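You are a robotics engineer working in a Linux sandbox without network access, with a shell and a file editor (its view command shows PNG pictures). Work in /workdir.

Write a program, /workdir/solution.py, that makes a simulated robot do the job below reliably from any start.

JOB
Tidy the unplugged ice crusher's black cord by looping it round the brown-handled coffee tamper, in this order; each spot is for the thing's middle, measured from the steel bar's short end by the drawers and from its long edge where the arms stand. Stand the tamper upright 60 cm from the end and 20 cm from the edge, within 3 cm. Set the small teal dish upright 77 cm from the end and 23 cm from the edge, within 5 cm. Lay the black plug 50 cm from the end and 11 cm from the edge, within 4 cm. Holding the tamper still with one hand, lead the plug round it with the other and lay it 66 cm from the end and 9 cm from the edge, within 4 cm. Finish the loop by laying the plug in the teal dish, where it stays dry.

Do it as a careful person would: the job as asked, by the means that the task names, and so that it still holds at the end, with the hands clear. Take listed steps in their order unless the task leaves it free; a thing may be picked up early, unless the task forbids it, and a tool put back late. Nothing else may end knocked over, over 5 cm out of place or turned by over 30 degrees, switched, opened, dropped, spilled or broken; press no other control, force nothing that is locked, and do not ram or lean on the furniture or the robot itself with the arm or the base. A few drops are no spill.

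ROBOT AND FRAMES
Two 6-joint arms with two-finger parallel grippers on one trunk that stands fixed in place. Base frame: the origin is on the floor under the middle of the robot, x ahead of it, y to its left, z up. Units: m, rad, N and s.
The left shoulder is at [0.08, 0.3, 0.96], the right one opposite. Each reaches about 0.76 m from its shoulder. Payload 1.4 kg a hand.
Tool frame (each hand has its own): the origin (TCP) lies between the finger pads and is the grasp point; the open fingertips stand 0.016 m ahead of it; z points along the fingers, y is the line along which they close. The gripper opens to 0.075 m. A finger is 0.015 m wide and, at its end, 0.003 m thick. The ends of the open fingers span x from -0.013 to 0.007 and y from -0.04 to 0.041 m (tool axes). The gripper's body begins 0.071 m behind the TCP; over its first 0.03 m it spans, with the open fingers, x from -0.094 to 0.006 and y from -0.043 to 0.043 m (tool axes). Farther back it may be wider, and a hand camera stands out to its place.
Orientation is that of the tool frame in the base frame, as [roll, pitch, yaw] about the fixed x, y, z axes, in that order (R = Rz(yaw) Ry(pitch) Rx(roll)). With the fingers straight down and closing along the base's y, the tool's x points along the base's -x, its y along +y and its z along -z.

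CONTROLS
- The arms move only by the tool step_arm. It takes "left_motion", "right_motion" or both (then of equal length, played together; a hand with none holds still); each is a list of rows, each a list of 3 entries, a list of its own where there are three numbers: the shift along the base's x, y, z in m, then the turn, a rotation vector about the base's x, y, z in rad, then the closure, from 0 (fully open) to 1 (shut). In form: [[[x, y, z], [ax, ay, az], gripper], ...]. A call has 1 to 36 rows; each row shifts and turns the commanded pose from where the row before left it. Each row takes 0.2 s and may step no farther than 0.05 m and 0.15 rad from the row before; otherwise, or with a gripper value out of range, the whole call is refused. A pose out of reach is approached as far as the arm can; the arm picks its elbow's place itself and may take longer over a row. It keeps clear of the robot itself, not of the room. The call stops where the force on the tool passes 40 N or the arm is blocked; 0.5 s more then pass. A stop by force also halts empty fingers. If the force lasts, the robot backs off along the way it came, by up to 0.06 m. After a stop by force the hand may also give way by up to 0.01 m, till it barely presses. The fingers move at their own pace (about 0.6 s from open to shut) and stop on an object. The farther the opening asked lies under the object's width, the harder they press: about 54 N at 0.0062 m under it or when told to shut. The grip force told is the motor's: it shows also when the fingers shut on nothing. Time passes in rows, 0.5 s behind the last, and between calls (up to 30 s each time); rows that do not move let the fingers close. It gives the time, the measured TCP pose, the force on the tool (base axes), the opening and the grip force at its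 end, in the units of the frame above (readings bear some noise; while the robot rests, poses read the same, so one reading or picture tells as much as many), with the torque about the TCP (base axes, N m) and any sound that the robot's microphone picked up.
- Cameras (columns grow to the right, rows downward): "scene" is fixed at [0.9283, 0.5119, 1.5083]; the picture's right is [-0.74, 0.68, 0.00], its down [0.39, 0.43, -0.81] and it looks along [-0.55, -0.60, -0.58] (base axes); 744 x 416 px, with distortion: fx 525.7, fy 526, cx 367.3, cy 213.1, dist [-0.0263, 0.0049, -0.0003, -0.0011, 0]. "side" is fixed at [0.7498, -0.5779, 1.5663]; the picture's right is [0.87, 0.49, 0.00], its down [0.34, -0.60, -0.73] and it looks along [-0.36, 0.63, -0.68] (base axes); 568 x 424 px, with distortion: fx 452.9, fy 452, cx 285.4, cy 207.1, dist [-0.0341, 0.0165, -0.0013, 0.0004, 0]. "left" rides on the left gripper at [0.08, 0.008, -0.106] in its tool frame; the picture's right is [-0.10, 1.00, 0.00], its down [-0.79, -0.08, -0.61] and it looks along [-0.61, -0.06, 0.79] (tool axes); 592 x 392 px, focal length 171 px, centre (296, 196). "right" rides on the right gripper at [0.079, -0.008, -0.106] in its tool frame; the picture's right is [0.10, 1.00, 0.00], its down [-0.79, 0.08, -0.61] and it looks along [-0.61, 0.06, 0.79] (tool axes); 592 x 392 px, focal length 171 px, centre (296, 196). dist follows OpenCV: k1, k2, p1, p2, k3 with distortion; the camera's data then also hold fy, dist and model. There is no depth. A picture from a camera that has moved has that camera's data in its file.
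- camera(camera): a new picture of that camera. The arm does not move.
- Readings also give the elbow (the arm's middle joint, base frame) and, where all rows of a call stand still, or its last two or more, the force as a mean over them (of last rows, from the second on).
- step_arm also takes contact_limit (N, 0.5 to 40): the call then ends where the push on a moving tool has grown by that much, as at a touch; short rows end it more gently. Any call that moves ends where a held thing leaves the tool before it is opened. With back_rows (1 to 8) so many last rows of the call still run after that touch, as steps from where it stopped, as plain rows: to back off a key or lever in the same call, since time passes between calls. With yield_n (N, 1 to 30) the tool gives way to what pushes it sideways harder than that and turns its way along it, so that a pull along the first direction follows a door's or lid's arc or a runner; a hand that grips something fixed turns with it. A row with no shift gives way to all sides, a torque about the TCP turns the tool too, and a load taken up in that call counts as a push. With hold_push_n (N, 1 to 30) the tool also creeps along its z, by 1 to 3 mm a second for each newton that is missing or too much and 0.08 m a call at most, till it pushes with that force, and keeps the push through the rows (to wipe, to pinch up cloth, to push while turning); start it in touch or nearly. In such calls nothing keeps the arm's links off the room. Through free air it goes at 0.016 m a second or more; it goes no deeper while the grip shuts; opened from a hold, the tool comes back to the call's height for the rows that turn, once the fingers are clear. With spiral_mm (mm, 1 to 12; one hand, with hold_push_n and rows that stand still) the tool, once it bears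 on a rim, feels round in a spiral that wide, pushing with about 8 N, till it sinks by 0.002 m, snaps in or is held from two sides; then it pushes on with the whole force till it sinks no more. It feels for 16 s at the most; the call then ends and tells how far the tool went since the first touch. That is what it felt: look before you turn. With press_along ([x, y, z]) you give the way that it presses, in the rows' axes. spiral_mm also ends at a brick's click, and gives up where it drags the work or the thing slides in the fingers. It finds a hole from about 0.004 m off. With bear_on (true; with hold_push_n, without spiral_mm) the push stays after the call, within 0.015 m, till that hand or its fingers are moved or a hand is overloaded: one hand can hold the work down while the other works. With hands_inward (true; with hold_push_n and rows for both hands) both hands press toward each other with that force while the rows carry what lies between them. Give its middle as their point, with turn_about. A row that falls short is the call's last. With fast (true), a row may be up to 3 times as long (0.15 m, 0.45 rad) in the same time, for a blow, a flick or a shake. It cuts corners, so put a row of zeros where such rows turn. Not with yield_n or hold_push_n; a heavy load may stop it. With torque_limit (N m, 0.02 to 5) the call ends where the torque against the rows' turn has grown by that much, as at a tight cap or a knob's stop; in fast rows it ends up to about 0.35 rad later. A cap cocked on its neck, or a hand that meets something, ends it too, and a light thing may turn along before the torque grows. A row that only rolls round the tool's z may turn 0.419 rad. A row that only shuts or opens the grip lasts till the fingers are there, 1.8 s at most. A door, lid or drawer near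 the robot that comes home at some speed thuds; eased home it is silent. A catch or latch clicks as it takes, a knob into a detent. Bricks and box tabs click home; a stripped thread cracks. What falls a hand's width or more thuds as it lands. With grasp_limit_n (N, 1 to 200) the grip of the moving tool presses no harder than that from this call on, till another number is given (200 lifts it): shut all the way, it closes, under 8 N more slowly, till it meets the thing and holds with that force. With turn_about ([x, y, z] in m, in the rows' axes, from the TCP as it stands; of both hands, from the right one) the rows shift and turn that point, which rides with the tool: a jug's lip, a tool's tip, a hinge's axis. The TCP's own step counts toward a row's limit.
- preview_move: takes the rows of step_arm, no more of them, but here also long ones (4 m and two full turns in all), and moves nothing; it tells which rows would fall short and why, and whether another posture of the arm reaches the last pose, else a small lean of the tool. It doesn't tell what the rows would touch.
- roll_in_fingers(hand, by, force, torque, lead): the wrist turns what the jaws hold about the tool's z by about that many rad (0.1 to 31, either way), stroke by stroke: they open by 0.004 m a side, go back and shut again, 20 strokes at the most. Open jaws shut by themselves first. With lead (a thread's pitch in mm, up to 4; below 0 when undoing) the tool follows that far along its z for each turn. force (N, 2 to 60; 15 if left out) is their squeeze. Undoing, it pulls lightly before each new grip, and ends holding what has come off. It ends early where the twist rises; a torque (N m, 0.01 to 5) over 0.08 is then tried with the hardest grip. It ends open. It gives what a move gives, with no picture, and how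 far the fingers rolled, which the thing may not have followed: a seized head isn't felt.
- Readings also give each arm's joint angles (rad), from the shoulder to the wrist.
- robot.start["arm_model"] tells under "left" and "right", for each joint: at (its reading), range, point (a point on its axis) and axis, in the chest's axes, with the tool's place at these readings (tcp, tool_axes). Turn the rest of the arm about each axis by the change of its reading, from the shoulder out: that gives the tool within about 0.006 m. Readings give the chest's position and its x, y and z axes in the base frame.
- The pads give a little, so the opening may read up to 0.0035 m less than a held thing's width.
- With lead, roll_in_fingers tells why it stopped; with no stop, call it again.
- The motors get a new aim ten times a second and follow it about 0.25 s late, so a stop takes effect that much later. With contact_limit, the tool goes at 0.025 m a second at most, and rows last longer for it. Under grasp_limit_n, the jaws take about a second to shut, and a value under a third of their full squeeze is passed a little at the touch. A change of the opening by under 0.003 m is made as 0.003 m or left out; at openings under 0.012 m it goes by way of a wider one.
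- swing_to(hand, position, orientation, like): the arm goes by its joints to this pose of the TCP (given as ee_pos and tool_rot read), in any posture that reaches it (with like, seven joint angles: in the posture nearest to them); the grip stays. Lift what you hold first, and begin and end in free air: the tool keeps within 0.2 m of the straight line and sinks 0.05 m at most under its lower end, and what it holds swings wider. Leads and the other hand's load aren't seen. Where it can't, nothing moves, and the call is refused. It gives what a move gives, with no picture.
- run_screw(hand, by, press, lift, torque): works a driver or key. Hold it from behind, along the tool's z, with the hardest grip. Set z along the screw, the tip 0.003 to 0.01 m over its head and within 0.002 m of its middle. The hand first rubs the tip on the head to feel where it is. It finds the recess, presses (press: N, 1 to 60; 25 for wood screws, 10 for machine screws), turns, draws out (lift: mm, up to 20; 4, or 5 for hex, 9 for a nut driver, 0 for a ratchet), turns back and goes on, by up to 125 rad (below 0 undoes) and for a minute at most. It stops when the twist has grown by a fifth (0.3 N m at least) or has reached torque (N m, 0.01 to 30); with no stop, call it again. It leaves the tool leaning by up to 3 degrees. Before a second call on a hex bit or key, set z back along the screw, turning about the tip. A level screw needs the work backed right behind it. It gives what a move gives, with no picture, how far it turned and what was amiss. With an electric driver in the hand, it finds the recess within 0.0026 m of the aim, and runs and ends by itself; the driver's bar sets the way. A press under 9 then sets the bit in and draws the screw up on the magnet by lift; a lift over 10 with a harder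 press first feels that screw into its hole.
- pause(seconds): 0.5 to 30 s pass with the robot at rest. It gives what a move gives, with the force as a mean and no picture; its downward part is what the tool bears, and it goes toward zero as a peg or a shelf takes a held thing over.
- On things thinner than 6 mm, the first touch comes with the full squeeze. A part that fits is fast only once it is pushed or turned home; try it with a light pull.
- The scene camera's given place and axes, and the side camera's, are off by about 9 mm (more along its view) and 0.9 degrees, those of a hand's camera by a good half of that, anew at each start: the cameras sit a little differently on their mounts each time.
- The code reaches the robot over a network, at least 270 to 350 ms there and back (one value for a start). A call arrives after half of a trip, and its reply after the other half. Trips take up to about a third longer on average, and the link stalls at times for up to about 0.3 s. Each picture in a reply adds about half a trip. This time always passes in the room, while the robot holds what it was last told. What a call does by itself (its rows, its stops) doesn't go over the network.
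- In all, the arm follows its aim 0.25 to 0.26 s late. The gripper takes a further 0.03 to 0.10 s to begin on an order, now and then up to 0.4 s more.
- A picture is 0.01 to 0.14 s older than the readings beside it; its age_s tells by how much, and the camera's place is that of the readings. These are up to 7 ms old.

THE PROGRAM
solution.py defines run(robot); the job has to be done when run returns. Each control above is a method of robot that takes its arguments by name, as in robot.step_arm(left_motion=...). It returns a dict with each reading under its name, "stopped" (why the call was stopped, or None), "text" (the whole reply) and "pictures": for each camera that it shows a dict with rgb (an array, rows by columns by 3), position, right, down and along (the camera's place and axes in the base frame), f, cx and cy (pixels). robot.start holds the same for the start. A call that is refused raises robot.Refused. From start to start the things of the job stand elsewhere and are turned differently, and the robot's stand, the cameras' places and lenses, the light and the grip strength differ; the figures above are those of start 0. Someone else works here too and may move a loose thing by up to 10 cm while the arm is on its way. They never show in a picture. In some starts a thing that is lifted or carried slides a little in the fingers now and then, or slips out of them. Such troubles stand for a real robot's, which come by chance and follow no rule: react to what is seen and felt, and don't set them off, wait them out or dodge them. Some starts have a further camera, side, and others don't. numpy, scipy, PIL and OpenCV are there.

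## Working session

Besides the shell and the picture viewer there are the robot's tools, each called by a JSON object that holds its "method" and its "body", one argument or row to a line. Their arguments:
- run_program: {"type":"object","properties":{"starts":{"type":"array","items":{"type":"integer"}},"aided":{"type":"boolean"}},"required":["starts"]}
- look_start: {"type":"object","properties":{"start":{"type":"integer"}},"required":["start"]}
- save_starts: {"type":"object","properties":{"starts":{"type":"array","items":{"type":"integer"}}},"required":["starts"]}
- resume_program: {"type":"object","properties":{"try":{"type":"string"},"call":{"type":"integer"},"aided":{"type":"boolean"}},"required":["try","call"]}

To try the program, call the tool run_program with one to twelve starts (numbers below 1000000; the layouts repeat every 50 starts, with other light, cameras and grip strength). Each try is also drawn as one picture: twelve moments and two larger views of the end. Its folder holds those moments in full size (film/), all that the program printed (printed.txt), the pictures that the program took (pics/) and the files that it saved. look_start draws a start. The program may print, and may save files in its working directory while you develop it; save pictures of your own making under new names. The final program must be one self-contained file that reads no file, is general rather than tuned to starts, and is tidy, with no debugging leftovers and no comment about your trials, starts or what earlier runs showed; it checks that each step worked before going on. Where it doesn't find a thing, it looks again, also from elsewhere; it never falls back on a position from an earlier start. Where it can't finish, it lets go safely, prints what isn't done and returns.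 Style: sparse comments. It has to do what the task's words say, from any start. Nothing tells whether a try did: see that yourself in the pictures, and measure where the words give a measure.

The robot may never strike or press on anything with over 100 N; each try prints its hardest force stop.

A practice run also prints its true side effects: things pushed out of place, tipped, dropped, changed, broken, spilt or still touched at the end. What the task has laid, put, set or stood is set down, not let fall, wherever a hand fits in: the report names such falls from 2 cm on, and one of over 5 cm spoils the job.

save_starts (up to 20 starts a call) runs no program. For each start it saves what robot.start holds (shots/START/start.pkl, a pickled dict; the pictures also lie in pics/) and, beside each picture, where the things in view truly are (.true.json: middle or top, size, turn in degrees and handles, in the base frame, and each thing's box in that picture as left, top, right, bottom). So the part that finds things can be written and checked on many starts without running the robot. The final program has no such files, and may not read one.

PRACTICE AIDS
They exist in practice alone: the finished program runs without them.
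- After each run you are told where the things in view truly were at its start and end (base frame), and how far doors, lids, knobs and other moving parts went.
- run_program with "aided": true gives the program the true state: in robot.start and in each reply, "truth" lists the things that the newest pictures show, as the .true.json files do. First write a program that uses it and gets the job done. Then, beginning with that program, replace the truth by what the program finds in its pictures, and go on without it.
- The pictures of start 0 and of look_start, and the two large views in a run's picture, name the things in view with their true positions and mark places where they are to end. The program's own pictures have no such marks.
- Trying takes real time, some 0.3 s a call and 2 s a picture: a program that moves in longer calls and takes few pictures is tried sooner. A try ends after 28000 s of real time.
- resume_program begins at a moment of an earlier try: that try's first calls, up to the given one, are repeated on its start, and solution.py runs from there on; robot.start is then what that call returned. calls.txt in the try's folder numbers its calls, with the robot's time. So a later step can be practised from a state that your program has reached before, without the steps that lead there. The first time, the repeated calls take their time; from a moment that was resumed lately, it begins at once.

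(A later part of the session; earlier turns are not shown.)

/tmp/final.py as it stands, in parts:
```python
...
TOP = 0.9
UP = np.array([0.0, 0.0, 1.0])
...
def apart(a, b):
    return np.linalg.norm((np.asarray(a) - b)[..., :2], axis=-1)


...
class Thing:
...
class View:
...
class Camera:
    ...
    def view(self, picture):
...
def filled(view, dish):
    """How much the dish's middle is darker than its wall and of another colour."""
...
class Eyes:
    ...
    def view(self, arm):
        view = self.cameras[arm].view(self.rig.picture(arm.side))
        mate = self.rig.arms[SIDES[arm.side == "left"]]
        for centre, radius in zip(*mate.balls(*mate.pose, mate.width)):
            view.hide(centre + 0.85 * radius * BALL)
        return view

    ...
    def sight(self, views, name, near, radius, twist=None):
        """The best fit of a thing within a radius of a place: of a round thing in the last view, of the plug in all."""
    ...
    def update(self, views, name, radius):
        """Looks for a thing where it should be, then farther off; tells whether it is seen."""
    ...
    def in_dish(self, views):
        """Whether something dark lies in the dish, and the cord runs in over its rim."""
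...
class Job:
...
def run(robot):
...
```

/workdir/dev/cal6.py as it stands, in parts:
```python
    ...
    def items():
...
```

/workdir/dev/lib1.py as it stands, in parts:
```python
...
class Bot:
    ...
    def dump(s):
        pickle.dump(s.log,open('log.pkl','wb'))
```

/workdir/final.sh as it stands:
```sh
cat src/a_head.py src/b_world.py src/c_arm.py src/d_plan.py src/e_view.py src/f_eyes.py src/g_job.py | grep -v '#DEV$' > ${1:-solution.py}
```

View /workdir/view/a.png

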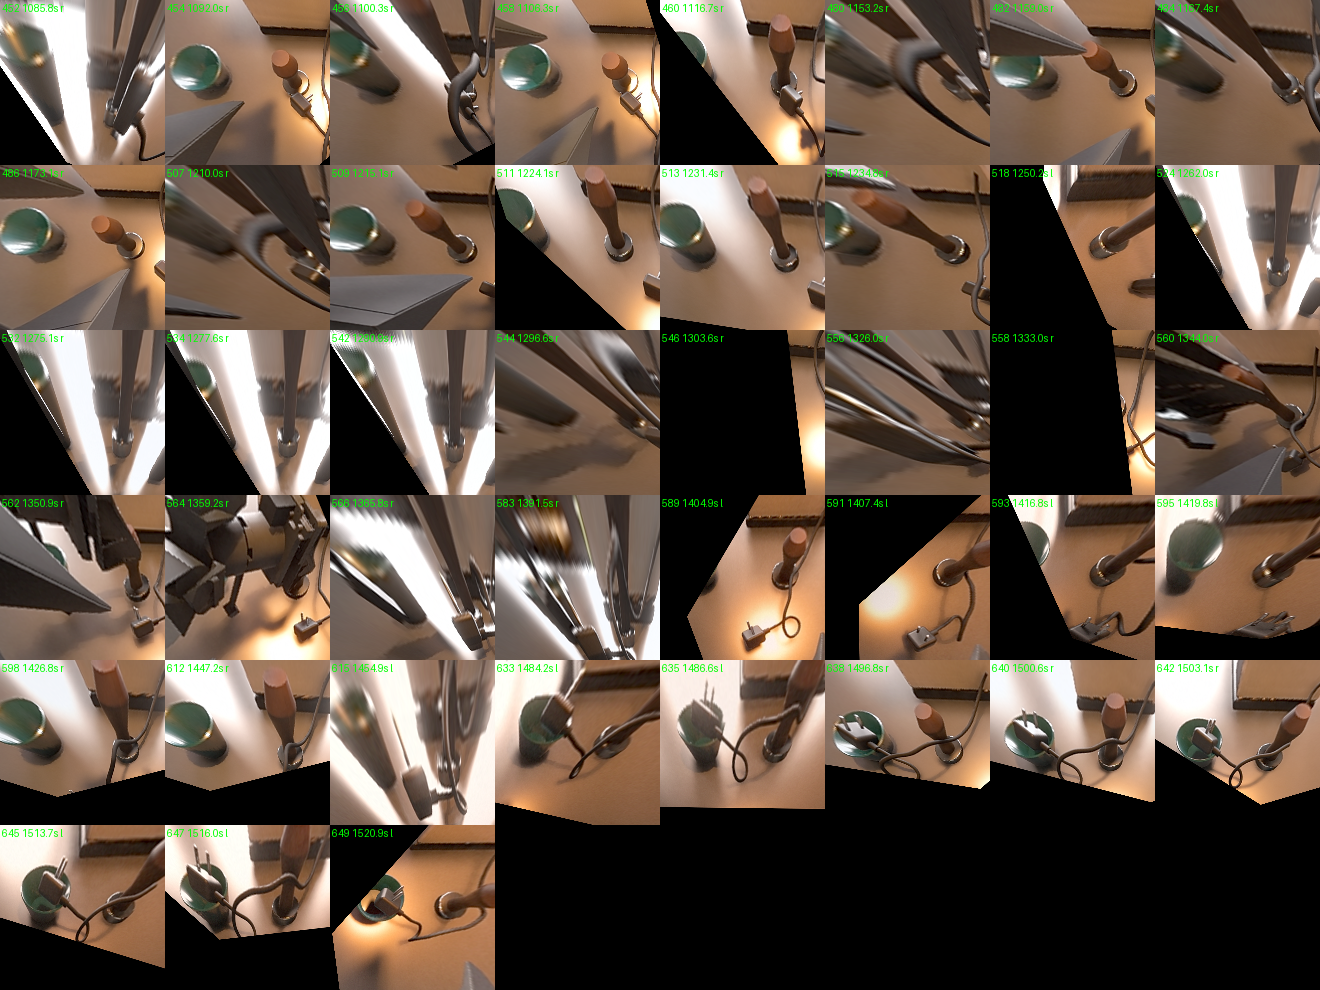

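View /workdir/view/m.png

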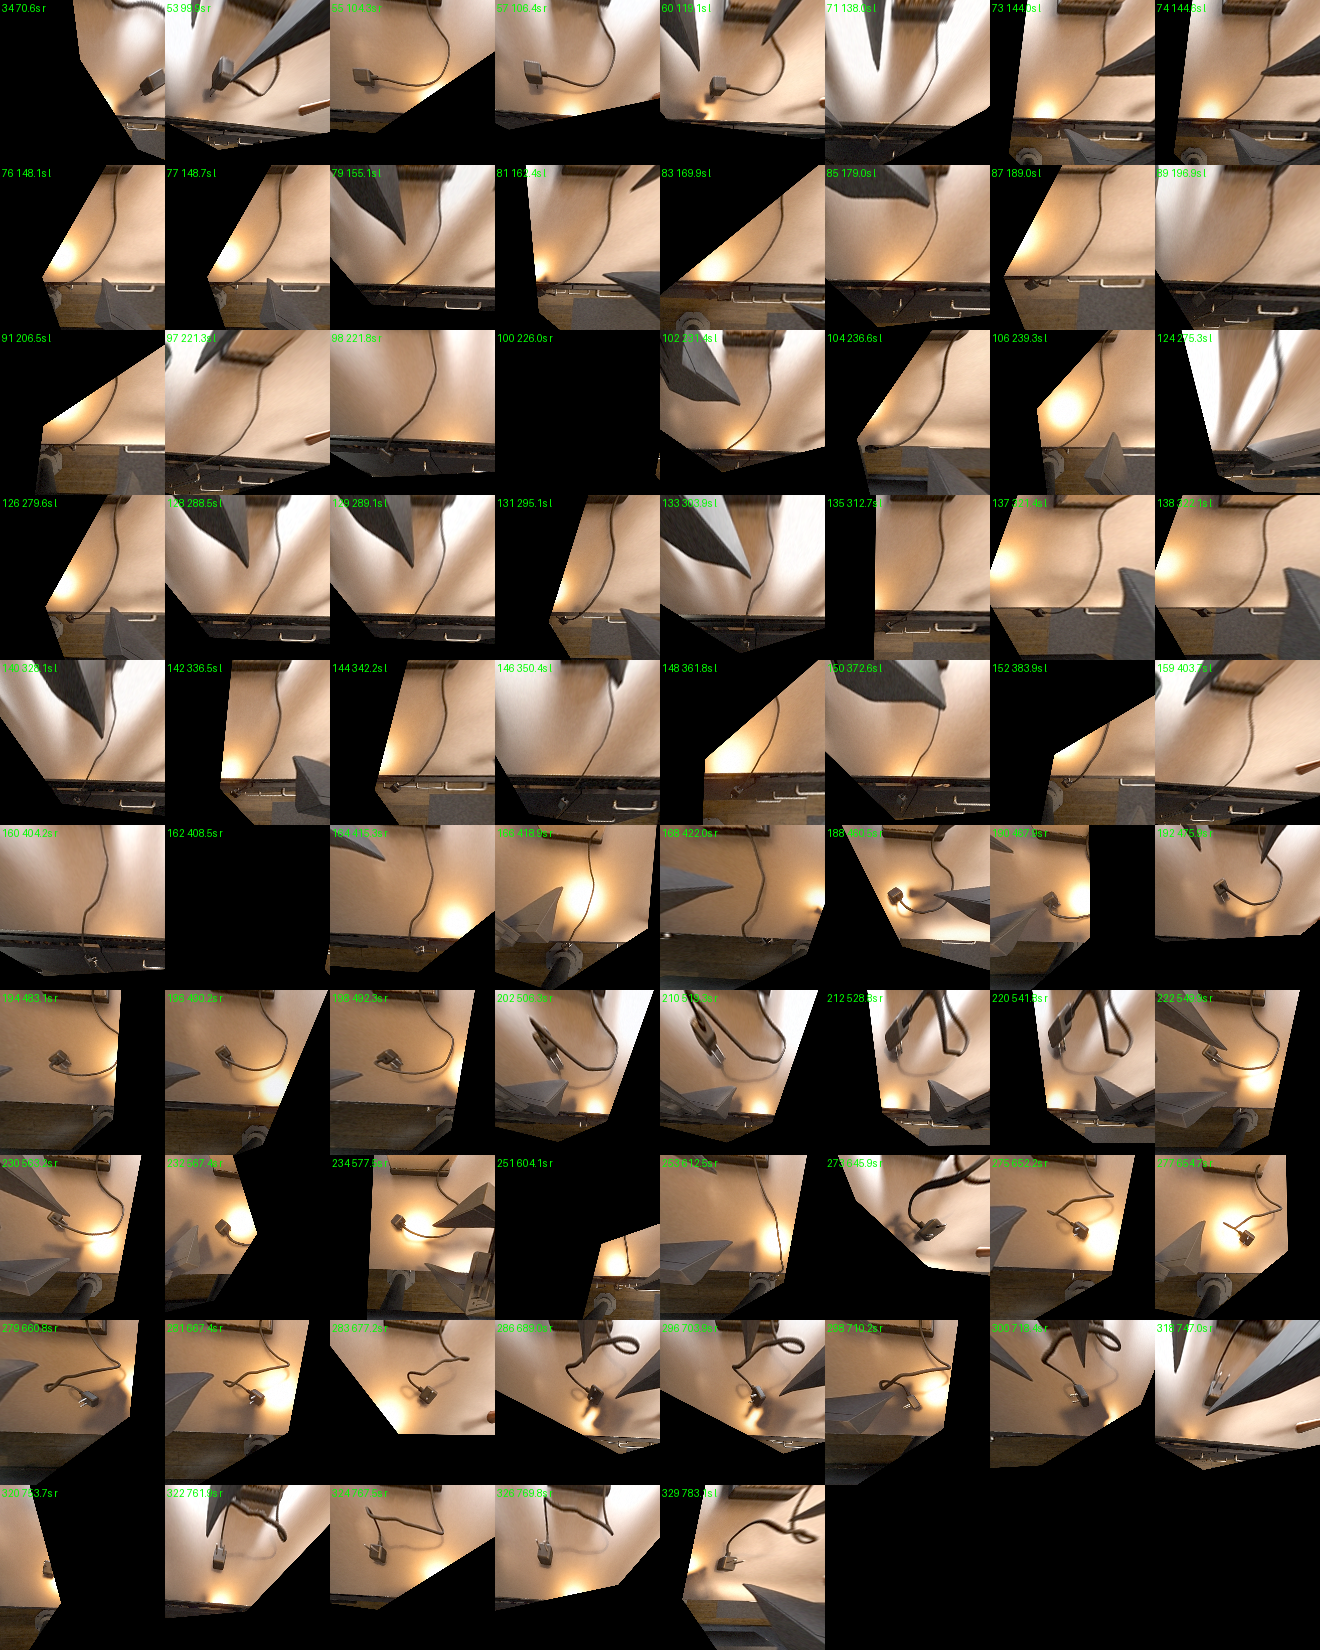

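{"method": "save_starts", "body": {
  "starts": [465,466]
}}

```text
shots/465: start.pkl, pics/000_scene.true.json, pics/000_right.true.json, pics/000_left.true.json, pics/000_side.true.json
shots/466: start.pkl, pics/000_scene.true.json, pics/000_right.true.json, pics/000_left.true.json, pics/000_side.true.json
```

```bash
cd /workdir; sh final.sh /tmp/final.py; cat > dev/replay.py <<'EOF'
import sys,glob,re,json,pickle,types
sys.path.insert(0,'/tmp')
from final import *
from PIL import Image
def load(run,lo,hi,extra=3):
    n=int(run.split('start')[-1]);r='/workdir/runs/'+run
    start=pickle.load(open(f'/workdir/shots/{n}/start.pkl','rb'))
    job=Job(types.SimpleNamespace(start=start))
    mounts={}
    for s,arm in job.rig.arms.items():
        v=View(start['pictures'][s]);p,R=arm.read;mounts[s]=((v.origin-p)@R,v.axes@R)
    ps=sorted(p for p in glob.glob(r+'/pics/*.png') if re.search(r'_(left|right)\.png',p))[2:]
    calls=[int(l.split()[0]) for l in open(r+'/calls.txt') if 'camera' in l]
    views={}
    for i,(p,c) in enumerate(zip(ps,calls)):
        if not (i<extra or lo<=c<=hi): continue
        s=re.search('left|right',p.split('/')[-1])[0];arm=job.rig.arms[s]
        j=json.load(open(p[:-4]+'.json'));j['rgb']=np.asarray(Image.open(p).convert('RGB'))
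        A=np.array([j['right'],j['down'],j['along']]);R=Rotation.from_matrix(A.T@mounts[s][1]).as_matrix()
        arm.read=(np.array(j['position'])-R@mounts[s][0],R)
        views[c]=job.eyes.cameras[arm].view(j)
    bar=json.load(open('/workdir/dev/bars.json'))[str(n%50)]
    w=job.world;w.lip=bar[0]-.36;w.end=bar[1]-1.143;w.crusher=np.array([bar[0]-.06,bar[1]-.55,TOP]);w.straightened=True
    return job,views
EOF
cat > /tmp/t.py <<'EOF'
import sys;sys.path.insert(0,'/workdir/dev')
from replay import *
job,V=load('061_start466',560,650)
pickle.dump(V,open('/tmp/v466.pkl','wb'))
e=job.eyes;T=job.things
T['tamper']=Thing('tamper',np.array([.612,-.137,TOP]));T['dish']=Thing('dish',np.array([.62,.016,TOP]))
print(e.update([V[633]],'dish',.04),T['dish'].at,T['dish'].score)
for pair in ((633,635),(638,640),(640,642),(645,647),(647,649),(633,635,645)):
    vs=[V[k] for k in pair];d=T['dish'].at
    for h in (0.015,0.03):
        p=e.sight(vs,'plug',d+h*UP,.045,-2.0)
        print(pair,h,round(p.score,3),p.middle.round(3),(apart(p.at,d)+2*max(p.middle[2]-TOP-.036,0)).round(3),p.axes[:,2].round(2))
    print('  filled',[round(filled(v,d),2) for v in vs],e.in_dish(vs))
EOF
OMP_NUM_THREADS=1 python3 /tmp/t.py
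```

```text
True [0.62204992 0.01400343 0.9       ] 0.40525188549396846
(633, 635) 0.015 0.339 [0.614 0.004 0.942] 0.027 [-0.32  0.43 -0.85]
(633, 635) 0.03 0.335 [0.615 0.003 0.942] 0.027 [-0.25  0.41 -0.88]
  filled [np.float64(0.76), np.float64(1.05)] True
(638, 640) 0.015 0.244 [0.606 0.001 0.948] 0.046 [ 0.41 -0.52  0.74]
(638, 640) 0.03 0.238 [0.58  0.001 0.956] 0.083 [-0.08 -0.1   0.99]
  filled [np.float64(1.61), np.float64(1.37)] True
(640, 642) 0.015 0.257 [0.595 0.012 0.944] 0.044 [ 0.   -0.44  0.9 ]
(640, 642) 0.03 0.24 [0.579 0.002 0.955] 0.077 [-0.7   0.39  0.6 ]
  filled [np.float64(1.37), np.float64(1.17)] True
(645, 647) 0.015 0.31 [0.615 0.002 0.935] 0.014 [ 0.54 -0.46  0.71]
(645, 647) 0.03 0.268 [0.613 0.005 0.938] 0.018 [ 0.54 -0.45  0.72]
  filled [np.float64(1.03), np.float64(1.47)] True
(647, 649) 0.015 0.267 [0.613 0.005 0.943] 0.027 [ 0.47 -0.44  0.76]
(647, 649) 0.03 0.267 [0.614 0.006 0.944] 0.028 [-0.44  0.44 -0.78]
  filled [np.float64(1.47), np.float64(1.58)] True
(633, 635, 645) 0.015 0.313 [0.613 0.004 0.942] 0.027 [-0.32  0.42 -0.85]
(633, 635, 645) 0.03 0.317 [0.612 0.005 0.941] 0.025 [-0.45  0.44 -0.78]
  filled [np.float64(0.76), np.float64(1.05), np.float64(1.03)] True
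```

```bash
cd /workdir && ls && cat final.sh && wc -l src/*.py solution.py && cat src/g_job.py
```

```text
build.sh
dev
final.sh
final_v13.py
notes.txt
pics
runs
shots
solution.py
src
src_v1
src_v10
src_v11
src_v12
src_v13
src_v2
src_v3
src_v4
src_v5
src_v6
src_v7
src_v8
src_v9
start0
summ.py
view
cat src/a_head.py src/b_world.py src/c_arm.py src/d_plan.py src/e_view.py src/f_eyes.py src/g_job.py | grep -v '#DEV$' > ${1:-solution.py}
    79 src/a_head.py
   109 src/b_world.py
   120 src/c_arm.py
   439 src/d_plan.py
   163 src/e_view.py
   520 src/f_eyes.py
   646 src/g_job.py
  2026 solution.py
  4102 total


# ---------------------------------------------------------------- the job

TRAVEL, CARRY, CREEP = 0.035, 0.013, 0.008
# Places for the plug while the cord is made ready, well away from the job's spots.
HANDOVER, REST = (0.068, 0.75), (0.09, 0.58)
# Each thing's spot, how far from it the thing may be seen, and where it is aimed.
SPOTS = {"tamper": (TAMPER_SPOT, 0.018, TAMPER_SPOT), "dish": (DISH_SPOT, 0.034, (0.222, 0.778))}


class Job:
    def __init__(self, robot):
        self.rig = Rig(robot)
        self.left, self.right = self.arms = [self.rig.arms[side] for side in SIDES]
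        self.world = World()
        self.things = self.world.things
        self.plan = Planner(self.world, self.rig.arms)
        self.eyes = Eyes(self.rig, self.plan)
        self.ready, self.done, self.stalls, self.dressings = False, 0, 0, 0
        _J[0] = self  #DEV

    def go(self, arm, p, R):
        for _ in range(3):
            if not self.rig.follow(arm, self.plan.route(arm, p, R), TRAVEL):
                return
        raise Trouble(f"the {arm.side} arm is blocked")

    def home(self, arm):
        pose = arm.outward(0.27, 10 if arm is self.left else -10, 1.1, 28)
        if np.linalg.norm(arm.pose[0] - pose[0]) > 0.04:
            self.go(arm, *pose)

    # ---- looking

    def survey(self):
        self.things.clear()
        self.world.cord = None
        for arm in self.arms:
            p, R = arm.pose
            self.rig.straight(arm, np.r_[p[:2], max(0.97, p[2])], R, TRAVEL, tries=1)
        for reach, swing, z, tilt in ((0.3, 0, 1.11, 30), (0.27, 10, 1.16, 34), (0.28, -8, 1.07, 24)):
            for arm in self.arms:
                self.go(arm, *arm.outward(reach, swing - 10 * (arm is self.left), z, tilt))
            views = [self.eyes.view(arm) for arm in self.arms]
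            p, R = self.right.outward(reach + 0.13, swing - 28, z, tilt + 4)
            self.go(self.right, p, R @ yawed(np.radians(80)))
            missing = self.eyes.survey(views, self.eyes.view(self.right))
            if not missing:
                return
        if missing != "jigger":
            raise Trouble(f"the {missing} was not found")

    def view_of(self, arm, points, far, had=()):
        self.go(arm, *self.eyes.vantage(arm, points, far, had))
        return self.eyes.view(arm)

    def find(self, arm, name, hauls=2):
        """Looks for a thing from where the hand is, then from one vantage after another."""
        views, at, may_haul = [self.eyes.view(arm)], self.things[name].at, name == "plug" and hauls
        for far, radius in ((0, 0.06), (0.22, 0.13), (0.24, 0.15), (0.33, 0.2), (0.4, 0.4), (0.45, 0.5), (0.36, 0.5), (0.31, 0.5)):
            wide = may_haul and far > 0.3
            if far:
                points = around(at, 0.3 * far, 0.03)
                edge = around(np.r_[self.world.lip + 0.03, at[1:]], 0.3 * far, 0.04)
                views.append(self.view_of(arm, np.vstack([points, edge]) if wide else points, far, views))
                if may_haul and self.haul_in(arm, self.eyes.overhanging(views[-2:])):
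                    return self.find(arm, name, hauls - 1)
            if self.eyes.update(views[-2:], name, radius):
                return self.things[name]
            if wide:
                if self.haul_in(arm, self.eyes.at_edge(views[-2:])):
                    return self.find(arm, name, hauls - 1)
                at = self.things[name].at = self.eyes.cord_end
        raise Trouble(f"the {name} is not to be seen where it can be taken")

    def inspect(self, arm, *by_way_of):
        """Finds the plug from above and traces the cord if it shows; gives the last view."""
        world, views = self.world, []
        looks = [(0.34, 0), (0.32, 0.13), (0.28, 0.2), (0.3, 0.3), (0.42, 0.5)]
        for far, radius in looks if "plug" in self.things else looks[:1] + looks + looks[1:4]:
            plug = self.things.get("plug")
            guess = plug.at if plug else self.eyes.cord_end if len(views) > 4 else world.spot((0.12, 0.42))
            ends = np.array([guess, np.r_[world.anchor[:2] - [0.05, 0], TOP]])
            points = [around(at, 0.08, 0.04) for at in (*np.linspace(*ends, 3), *map(world.spot, by_way_of))]
            points += [] if by_way_of else [around(ends[0] + 0.03 * UP, 0.1, 0.04)]
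            views.append(self.view_of(arm, np.vstack(points), far, views))
            if radius and self.eyes.follow_cord(views[-3:], radius):
                break
            if radius and "plug" not in self.things and self.haul_in(arm, self.eyes.at_edge(views[-2:])):
                self.find(arm, "plug")
                return self.inspect(arm, *by_way_of)
        if "plug" not in self.things:
            raise Trouble("the plug was not found")
        SEE()  #DEV
        return views[-1]

    def looped(self, at):
        """Whether the cord, as far as it was seen, goes round a place the right way."""
        if self.world.cord is not None: NOTE("wrap", np.degrees(self.world.wrapped(at)).round(), apart(self.world.cord, at).min().round(3))  #DEV
        return self.world.cord is None or self.world.wrapped(at) > 0

    def review(self, view):
        """Finds tamper and dish in a view, and looks more closely at one that isn't seen on its spot."""
        for name in SPOTS:
            if not self.eyes.update([view], name, 0.04) or self.misplaced(name):
                self.home(self.right)
                self.go(self.left, *self.eyes.vantage(self.left, around(self.things[name].at, 0.1, 0.03), 0.26))
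                self.find(self.left, name)

    def check(self, arm):
        """Checks the loop, and puts tamper and dish back if they have left their spots."""
        self.review(self.inspect(arm, (0.2, 0.45), (0.17, 0.66)))
        self.home(self.right)
        if not self.looped(self.things["tamper"].at):
            self.ready, self.done = False, 0
            raise Trouble("the cord does not go round the tamper")
        for name in SPOTS:
            self.stand(name)

    def plug_in_dish(self):
        points, views = np.vstack([around(self.things[name].at, 0.1, 0.04) for name in ("dish", "dish", "tamper")]), []
        for far in (0.3, 0.32, 0.28):
            views.append(self.view_of(self.left, points, far, views))
            if len(views) == 1:
                try:
                    self.review(views[0])
                except Trouble:
                    # A plug that falls on the rim tips the dish and holds it down.
                    if not self.haul_in(self.left, self.loop(self.left)):
                        raise
                    self.review(self.inspect(self.left))
                    break
            elif self.eyes.on_rim(views[-2:]):
                break
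            elif self.eyes.in_dish(views[-2:]):
                return True
        return False

    # ---- handling

    def grip(self, arm, move, force=200):
        """Closes in on a move's first pose; backs off again if the fingers shut on nothing."""
        self.rig.fingers(arm, move.opening)
        self.rig.straight(arm, *backed_off(move.p[0], move.R[0], 0.03), tries=1)
        self.rig.straight(arm, move.p[0], move.R[0])
        self.rig.fingers(arm, 0, force)
        arm.held = move.held
        self.eyes.view(arm)  #DEV
        if not arm.holds:
            print("missed", _TAG[0], arm.width)  #DEV
            self.release(arm, move.opening)
            return False
        move.p = move.p + arm.pose[0] - move.p[0]
        return True

    def take(self, arm, name, planner, force=200):
        """Grips a thing as the planner says, after a close look, and gives the planned move."""
        self.world.misses = []
        for attempt in range(8):
            thing = self.things[name]
            move = planner(thing)
            if move is None and self.world.cord is not None:
                self.world.cord = None
                move = planner(thing)
            if move is None:
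                raise NoMove(f"the {arm.side} hand can't move the {name}")
            NOTE("plan", name, arm.side, move.cost, "tilt", np.degrees(np.arccos(-move.R[0, 2, 2])), "y", move.R[0, :, 1])  #DEV
            self.go(arm, *backed_off(move.p[0], move.R[0]))
            near = arm.pose[0]
            seen = self.find(arm, name)
            shift = seen.centre - thing.centre
            askew = abs((seen.axes[:, 1] - thing.axes[:, 1]) @ move.R[0, :, 1]) if name == "plug" else 0
            if np.linalg.norm(shift) > 0.016 or askew > 0.4 + 0.1 * attempt:
                continue
            move.p[:2] += shift * [1, 1, 0]
            if np.linalg.norm(arm.pose[0] - near) > 0.01:
                self.go(arm, *backed_off(move.p[0], move.R[0]))
            if self.grip(arm, move, force):
                return move
            self.world.misses.append(move.R[0])
            self.find(arm, name)
        raise Trouble(f"the {name} could not be gripped")

    def withdraw(self, arm, rise):
        p, R = arm.pose
        points = np.array([p, backed_off(p, R)[0]]) + rise * UP
        self.rig.follow(arm, (points, np.array([arm.leant(points[0], R) if rise else R, arm.leant(points[1], R)])), CARRY)

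    def release(self, arm, opening, rise=0.0):
        self.rig.fingers(arm, opening)
        self.withdraw(arm, rise)
        self.rig.fingers(arm, OPEN)

    def carry(self, arm, name, path):
        """Tells whether the thing came along to the path's end."""
        stopped = (self.rig.follow(arm, path, CARRY, wary=name == "plug")
                   or self.rig.straight(arm, path[0][-1], path[1][-1], tries=1))
        if stopped: print("carry", stopped[-30:])  #DEV
        return not stopped and arm.holds

    def put(self, arm, name, move, first=0, rise=0.0):
        """Makes the rest of a move, or as much of it as goes, and sets the thing down."""
        last = len(move.p) - 1
        if first == 0:
            self.rig.straight(arm, move.p[1], move.R[1], tries=1)
        if arm.holds and self.carry(arm, name, move.part(first + 1, last - 1)):
            self.rig.straight(arm, move.p[last] - 0.002 * UP, move.R[last], CREEP, tries=2)
            self.leave(arm, name, move, last, rise)
        else:
            self.break_off(arm, name, move)

    def break_off(self, arm, name, move):
        """Ends a move early: what is still held goes back to the last free place on its way."""
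        p, R = arm.pose
        last = (np.linalg.norm(move.p - p, axis=1) + 0.04 * np.linalg.norm(move.R - R, axis=(1, 2))).argmin()
        if arm.width > 0.002:
            back = max(k for k in range(last + 1) if k < 2 or self.world.free(self.things[name], move.track[k]))
            if back < last:
                self.rig.follow(arm, [part[::-1] for part in move.part(back, last - 1)], CARRY)
            last = back
            self.rig.straight(arm, np.r_[arm.pose[0][:2], move.p[last, 2] - move.track[last, 2] + TOP], arm.pose[1], CREEP, tries=2)
        self.leave(arm, name, move, last)

    def leave(self, arm, name, move, index, rise=0.0):
        thing = self.things[name]
        SEE("down")  #DEV
        thing.at = np.r_[(move.track[index] + arm.pose[0] - move.p[index])[:2], TOP]
        if name == "plug":
            thing.twist += move.spins[index]
            self.world.cord = None
        self.release(arm, min(OPEN, arm.width + thing.release - thing.held), rise)

    def move(self, arm, name, planner):
        self.put(arm, name, self.take(arm, name, planner))
        return self.find(arm, name)

    def shift(self, name, goal):
        grasps = tamper_grasps if name == "tamper" else dish_grasps
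        try:
            self.move(self.left, name, lambda thing: self.plan.transfer(self.left, thing, grasps(thing), goal))
        except NoMove:
            self.home(self.left)
            self.move(self.right, name, lambda thing: self.plan.transfer(self.right, thing, grasps(thing), goal))
            self.home(self.right)

    def row(self, plug, place, lift, wish, weight):
        """A point on the plug's way: where, how high, the turn to the cord's wished heading, and the weight of that wish."""
        return np.r_[self.world.spot(place) + lift * UP, np.radians(wish) - plug.twist, weight]

    def leading(self, arm, *ways, floor=0.0, into=()):
        """A planner for the first of these ways that the arm can go."""
        def planner(plug):
            for way in ways:
                rows = [self.row(plug, *point) for point in way + [(way[-1][0], floor, *way[-1][2:])]]
                move = self.plan.lead(arm, plug, np.array([np.r_[plug.at, 0, 0], np.r_[plug.at[:2], rows[0][2], 0, 0]] + rows), into)
                if move:
                    return move
                NOTE("way fails")  #DEV
            return None
        return planner

    def haul_in(self, arm, cord, lift=0.14):
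        """Lifts a plug that can't be gripped back by its cord, if that was seen; tells whether it was."""
        if cord is None:
            return False
        world = self.world
        bite = min(int(np.flatnonzero(cord[:, 0] > world.lip + 0.04)[-1]), LINKS - 3)
        at = np.r_[cord[bite, :2] + 0.07 * unit(cord[bite + 1] - cord[bite])[:2], TOP]
        tail = Thing("cord", at, middle=cord[bite], twist=winding(cord[:bite + 1]), bite=bite)
        along = np.clip(world.measures(at)[1], 0.55, 0.68)
        world.cord, world.misses, self.things["plug"] = cord, [], Thing("plug", at, twist=tail.twist)
        move = self.leading(arm, *([((depth, along), lift, -60, 0.3)] for depth in (0.13, 0.09)), floor=0.03)(tail)
        print("haul", arm.side, move and move.cost)  #DEV
        if move:
            move.p[0, 2] -= 0.007 * (cord[bite, 2] < TOP + 0.012)
            self.go(arm, *backed_off(move.p[0], move.R[0]))
            if self.grip(arm, move):
                self.put(arm, "plug", move)
        world.cord = None
        return True

    # ---- making the cord ready

    def park_tamper(self):
        world, tamper = self.world, self.things["tamper"]
        places = world.spot((0, 0)) + grid(np.arange(0.08, 0.3, 0.02), np.arange(0.8, 1.1, 0.02), [0])
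        cost = (apart(places, tamper.at) + 0.5 * apart(places, world.spot(TAMPER_SPOT))
                + 5 * np.maximum(0.13 - apart(places, self.things["dish"].at), 0)
                + 5 * np.maximum(0.19 - apart(places, world.spot(HANDOVER)), 0)
                + 5 * np.maximum(0.26 - apart(places, world.spot(TAMPER_SPOT)), 0)
                + 3 * np.maximum(apart(places, self.left.base) - 0.6, 0))
< truncated lines 330-367 >
...(0.012, None)
        for direction in np.radians([163, 156, 149]):
            way = [(self.world.measures(anchor + (CORD + RELIEF) * heading(direction)), 0.02, -45, 1), ((0.13, 0.61), 0.02, -70, 0.6)]
            move = self.leading(self.left, way + [((0.16, 0.57), 0.02, -70, 0.2)] + rest, way + rest,
                                [way[0], ((0.08, 0.6), 0.02, -70, 0.6)] + rest)(plug)
            if move is None:
                continue
            taut, bent = move.marks[2:4]
            index = np.r_[taut, taut, taut:bent + 1, bent]
            ends = (move.track + RELIEF * heading(plug.twist + move.spins))[index]
            span, near, far = apart(ends, anchor), 0.21, np.linspace(0.19, 0.18, len(index))
            angle = np.arccos(np.clip((near ** 2 + span ** 2 - far ** 2) / (2 * near * span), -1, 1))
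            tips = anchor + near * heading(bearing(ends - anchor) + angle)
            tips[:2] = anchor + near * heading(bearing(ends[0] - anchor) - 0.35)
            tips[-1] += 0.05 * unit(unit(anchor - tips[-1]) + unit(ends[-1] - tips[-1]))
            tips[:, 2] = TOP + 0.07 * (np.arange(len(tips)) == 0)
            gap, move.poke = self.plan.poke(self.right, tips, (move.p[index], move.R[index]))
            if gap > 0.022:
                return move
            best = max(best, (gap, move), key=lambda option: option[0])
        return best[1]

    def hand_over(self):
        for attempt in range(7):
            plug = self.things["plug"]
            unwound = abs(np.degrees(plug.twist) + 30) < 110 + 12 * attempt
            if unwound and self.world.measures(plug.at)[1] > 0.56 and self.stretching(plug):
                self.stalls = 0
                return
            TAG(f"hand{attempt}")  #DEV
            moves = {arm: self.unwinding(arm)(plug) for arm in (self.right, self.left)[:1 + (attempt > 0)]}
            arm = min(moves, key=lambda arm: moves[arm].cost if moves[arm] else np.inf)
            with suppress(NoMove):
                self.move(arm, "plug", self.unwinding(arm))
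            if attempt and not moves[arm]:
                del self.things["plug"]
            self.inspect(arm)
            self.home(arm)
            self.stalls += apart(self.things["plug"].at, plug.at) < 0.05 and moves[arm] is not None
        raise Trouble("the cord could not be unwound")

    def press_bight(self, move):
        """Sets the right hand's shut fingertips on the bar beyond the taut cord, and draws them across as the left gives way."""
        left, right, rig = self.left, self.right, self.rig
        p, R = move.poke
        aim = p[1] - 0.014 * UP
        rig.straight(right, p[1] + 0.025 * UP, R[1], tries=1)
        rig.straight(right, aim, R[1], CREEP, tries=1)
        NOTE("over", right.pose[0][2] - aim[2])  #DEV
        rig.straight(right, right.pose[0] + max(right.pose[0][2] - aim[2] - 0.007, 0) * UP, R[1], CREEP, tries=1)
        p[:, 2] += right.pose[0][2] - p[1, 2]
        rig.together({right: (p[2:-1], R[2:-1]), left: move.part(*move.marks[2:4])}, 0.011)
        NOTE("lag", right.pose[0] - p[-2], left.pose[0] - move.p[move.marks[3]])  #DEV
        SEE("push")  #DEV
        loose = right.pose[0] + p[-1] - p[-2] + 0.012 * UP
        rig.straight(right, loose, right.leant(loose + 0.04 * UP, R[-1], 0.012), within=0.025, tries=2)
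        self.withdraw(right, 0.04)

    def bend_cord(self):
        left, right, rig = self.left, self.right, self.rig
        move = self.take(left, "plug", self.stretching)
        reached = move.marks[2]
        move.p[reached] += 0.015 * unit((move.track[reached] - self.world.anchor) * [1, 1, 0])
        if not self.carry(left, "plug", move.part(1, reached)):
            self.break_off(left, "plug", move)
            return
        SEE("taut")  #DEV
        self.world.straightened = True
        plug = self.things.pop("plug")
        try:
            rig.fingers(right, 0, 10)
            with suppress(Trouble):
                self.go(right, *(poses[0] for poses in move.poke))
                self.press_bight(move)
                reached = move.marks[3]
            self.home(right)
            rig.fingers(right, OPEN)
        finally:
            self.things["plug"] = plug
            self.put(left, "plug", move, reached)

    def match_arms(self, by_left, by_right):
        """Takes up the difference between the two hands' sightings of one thing."""
        offset = (by_left - by_right) * [0.4, 0.7, 0]
        NOTE("offset", offset)  #DEV
        if apart(by_left, by_right) < 0.022:
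            self.left.offset += offset
            for name in SPOTS:
                self.things[name].at = self.things[name].at - offset

    def make_bight(self):
        """Lays the cord so that it passes the tamper's spot on the side toward the short end."""
        world, spot = self.world, self.world.spot(TAMPER_SPOT)
        for _ in range(5):
            self.hand_over()
            TAG("bend")  #DEV
            try:
                self.bend_cord()
            except NoMove:
                self.home(self.left)
                continue
            seen = self.find(self.left, "plug").at
            self.home(self.left)
            self.inspect(self.right, (0.2, 0.4))
            self.home(self.right)
            if world.cord is None:
                if apart(seen, world.spot(REST)) < 0.05:
                    return
            elif self.looped(spot) and apart(world.cord, spot).min() > 0.04:
                return self.match_arms(seen, self.things["plug"].at)
        raise Trouble("the cord could not be laid round the tamper's spot")

    # ---- the steps

    def misplaced(self, name):
        return apart(self.things[name].at, self.world.spot(SPOTS[name][0])) > SPOTS[name][1]

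    def stand(self, name):
        for _ in range(5):
            if not self.misplaced(name):
                return
            self.shift(name, self.world.spot(SPOTS[name][2]))
        raise Trouble(f"the {name} is not on its spot")

    def miss(self, spot):
        return self.world.measures(self.things["plug"].at) - spot

    def lay_at(self, spot, aim, ways):
        """Lays the plug with the right hand, and again while it isn't seen on the spot."""
        with suppress(NoMove):
            for attempt in range(4):
                self.move(self.right, "plug", self.leading(self.right, *ways(aim)))
                miss = self.miss(spot)
                SEE()  #DEV
                if np.linalg.norm(miss) < 0.024 + 0.003 * attempt:
                    return
                aim = aim - np.clip(0.5 * miss, -0.02, 0.02) * (np.linalg.norm(miss) < 0.07)

    def lay_first(self):
        def ways(aim):
            return [[(over, 0.015, -50, 0.05), (aim, 0.012, -50, 0.3)] for over in ((0.225, 0.435), (0.2, 0.44), (0.16, 0.46))]
        self.home(self.left)
        self.lay_at(FIRST_SPOT, np.array([0.115, 0.495]), ways)
        if np.linalg.norm(self.miss(FIRST_SPOT)) > 0.033:
            raise Trouble("the plug could not be laid on its first spot")
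        self.check(self.right)

    def hold_tamper(self, aims):
        """Takes hold of the tamper; gives the first aim for the plug at which both hands have room."""
        chosen = None

        def planner(tamper):
            nonlocal chosen
            if self.misplaced("tamper"):
                return None
            holds = [(self.plan.hold(self.left, tamper, self.right, self.row(self.things["plug"], aim, 0, -65, 1.5)), aim, rank)
                     for rank, aim in enumerate(aims)]
            hold, chosen, _ = min((h for h in holds if h[0]), key=lambda h: h[0].cost + 1.2 * h[2], default=(None,) * 3)
            return hold

        for _ in range(3):
            self.stand("tamper")
            try:
                self.take(self.left, "tamper", planner, 20)
                return np.array(chosen)
            except NoMove:
                continue
        raise Trouble("the tamper could not be held")

    def lead_round(self):
        def ways(aim):
            start = [((0.085, 0.58), 0.012, -60, 0.1)] * int(self.world.measures(self.things["plug"].at)[1] < 0.56)
            return [start + detour + [(end, 0.012, -65, 0.5)] for end in (aim, *aims[aims[:, 1] < aim[1] - 0.005])
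                    for detour in ([(end + (-0.05, 0.01), 0.012, -60, 0.1)], [])]
        aims = np.array([(0.078, 0.664), (0.07, 0.653), (0.072, 0.64)])
        for _ in range(3):
            aim = self.hold_tamper(aims)
            NOTE("aim", aim)  #DEV
            self.lay_at(SECOND_SPOT, aim, ways)
            self.home(self.right)
            self.release(self.left, OPEN)
            self.check(self.left)
            miss = self.miss(SECOND_SPOT)
            if np.linalg.norm(miss) < 0.032:
                return
            aims -= np.clip(0.5 * miss, -0.015, 0.015) * (np.linalg.norm(miss) < 0.07)
            self.lay_first()
        raise Trouble("the plug could not be laid on its second spot")

    def loop(self, arm):
        """The cord's course to the dish, if it shows."""
        points = np.vstack([around(self.things["tamper"].at + (0.03, along, 0.05), 0.08, 0.04) for along in (-0.06, 0, 0.11)])
        views = []
        self.home(self.left if arm is self.right else self.right)
        for far in (0.3, 0.28, 0.32):
            views.append(self.view_of(arm, points, far, views))
        self.eyes.follow_loop(views)
        return self.world.cord

    def loop_lies_well(self, ceiling):
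        """Tells whether the finished loop goes round the tamper below this height, as far as it shows."""
        tamper = self.things["tamper"]
        for arm in (self.right, self.left):
            cord = self.loop(arm)
            if cord is not None:
                gaps = apart(cord, tamper.at)
                height = cord[gaps < gaps.min() + 0.03, 2].mean() - TOP
                print("loop", arm.side, round(1000 * height), round(1000 * (cord[:, 2].max() - TOP)), round(np.degrees(self.world.wrapped(tamper.at))), round(1000 * gaps.min()), _TRUTH and round(1000 * (_TRUTH["ice crusher cord"]["centre"][2] - TOP)))  #DEV
                return height < 0.7 * tamper.height if gaps.min() < 0.012 else self.looped(tamper.at) and height < ceiling
        return True

    def dress(self):
        """Pinches the cord's middle, lifts it over the tamper if need be, and lays it by the tamper's waist."""
        cord, tamper, moves = self.world.cord, self.things["tamper"], []
        for arm in self.arms:
            self.home(arm)
        for shift in range(-3, 5):
            bite, side = LINKS // 2 + shift, np.radians(192 - 13 * shift)
            at, place = cord[bite], tamper.at + 0.055 * heading(side)
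            spin = wrap(side - np.pi / 2 - bearing(cord[bite + 1] - cord[bite - 1]))
            top = max(at[2], TOP + (0.04 if self.world.wrapped(tamper.at) > 0 else tamper.height + 0.025))
            way = np.array([[*at, 0, 0], [*at[:2], top, 0, 0]] + [[*place[:2], z, spin, 0.3] for z in (top, TOP + 0.04, TOP + 0.034)])
            for arm in self.arms:
                move = self.plan.lead(arm, Thing("cord", at, middle=at, twist=0.0, bite=bite), way)
                if move:
                    moves.append((move.cost + 2 * abs(shift + 0.5), arm, move))
                    NOTE("dress", arm.side, bite, move.cost, moves[-1][0])  #DEV
        if moves:
            _, arm, move = min(moves, key=lambda option: option[0])
            self.go(arm, *backed_off(move.p[0], move.R[0]))
            if self.grip(arm, move):
                self.carry(arm, "plug", move.part(1, len(move.p)))
                SEE("pinch")  #DEV
                self.release(arm, move.opening)
            self.home(arm)
            SEE("dressed")  #DEV

    def lay_in_dish(self):
        def planner(plug):
            way = [((0.15, 0.75), 0.055, -90, 0.2), (self.world.measures(self.things["dish"].at), 0.055, -115, 1.5)]
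            return self.leading(self.left, way, way[1:], floor=DISH_FLOOR + 0.008, into=("dish",))(plug)
        for _ in range(5):
            if "plug" in self.things:
                try:
                    self.put(self.left, "plug", self.take(self.left, "plug", planner), rise=0.025)
                except NoMove:
                    self.inspect(self.left)
                    if not self.haul_in(self.left, self.world.cord, 0.06):
                        raise
                    self.inspect(self.left)
                    continue
            inside = self.plug_in_dish()
            SEE()  #DEV
            if inside:
                self.things.pop("plug", None)
            else:
                self.inspect(self.left)
            if inside and not any(map(self.misplaced, SPOTS)):
                return
            for name in SPOTS:
                self.stand(name)
        raise Trouble("the plug is not in the dish")

    def finish_loop(self):
        self.lay_in_dish()
        while not self.loop_lies_well(self.things["tamper"].height if self.dressings < 2 else np.inf):
            if self.dressings == 4:
                raise Trouble("the plug lies in the dish, but the cord does not stay round the tamper")
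            self.dressings += 1
            self.dress()
            self.lay_in_dish()

    def attempt(self, arm):
        """Looks at everything afresh, and goes on from the first step that isn't done."""
        steps = [(lambda: self.stand("tamper"), "tamper"), (lambda: self.stand("dish"), "dish"),
                 (self.lay_first, "plug"), (self.lead_round, "plug"), (self.finish_loop, "dish")]
        last_seen = [self.world.measures(self.things["plug"].at)] if "plug" in self.things else []
        self.survey()
        if self.done < 4:
            TAG("start")  #DEV
            self.inspect(arm, *last_seen)
        for arm in self.arms:
            self.home(arm)
        if not self.ready:
            TAG("park")  #DEV
            self.park_tamper()
            self.make_bight()
            self.ready = True
        for step, name in steps[self.done:]:
            TAG(("tamper", "dish", "S3", "S4", "S5")[self.done])  #DEV
            step()
            depth, along = 100 * self.world.measures(self.things[name].at)
            print(f"Done: {STEPS[self.done]}; the {name} is {along:.1f} cm from the end and {depth:.1f} cm from the edge")
            self.done += 1

    def stand_clear(self):
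        for arm in self.arms:
            if arm.closure > 0:
                self.release(arm, OPEN)
        for arm in self.arms:
            self.home(arm)


STEPS = ("stand the tamper", "set the dish", "lay the plug on its first spot", "lead it round the tamper", "finish the loop")


def run(robot):
    job = Job(robot)
    for arm in (job.right, job.left, job.right):
        for part in (lambda: job.attempt(arm), job.stand_clear):
            try:
                part()
            except (Trouble, robot.Refused) as trouble:
                print("Stopped:", trouble)
        if job.done == len(STEPS):
            return
    print("Not done:", "; ".join(STEPS[job.done:]))
```

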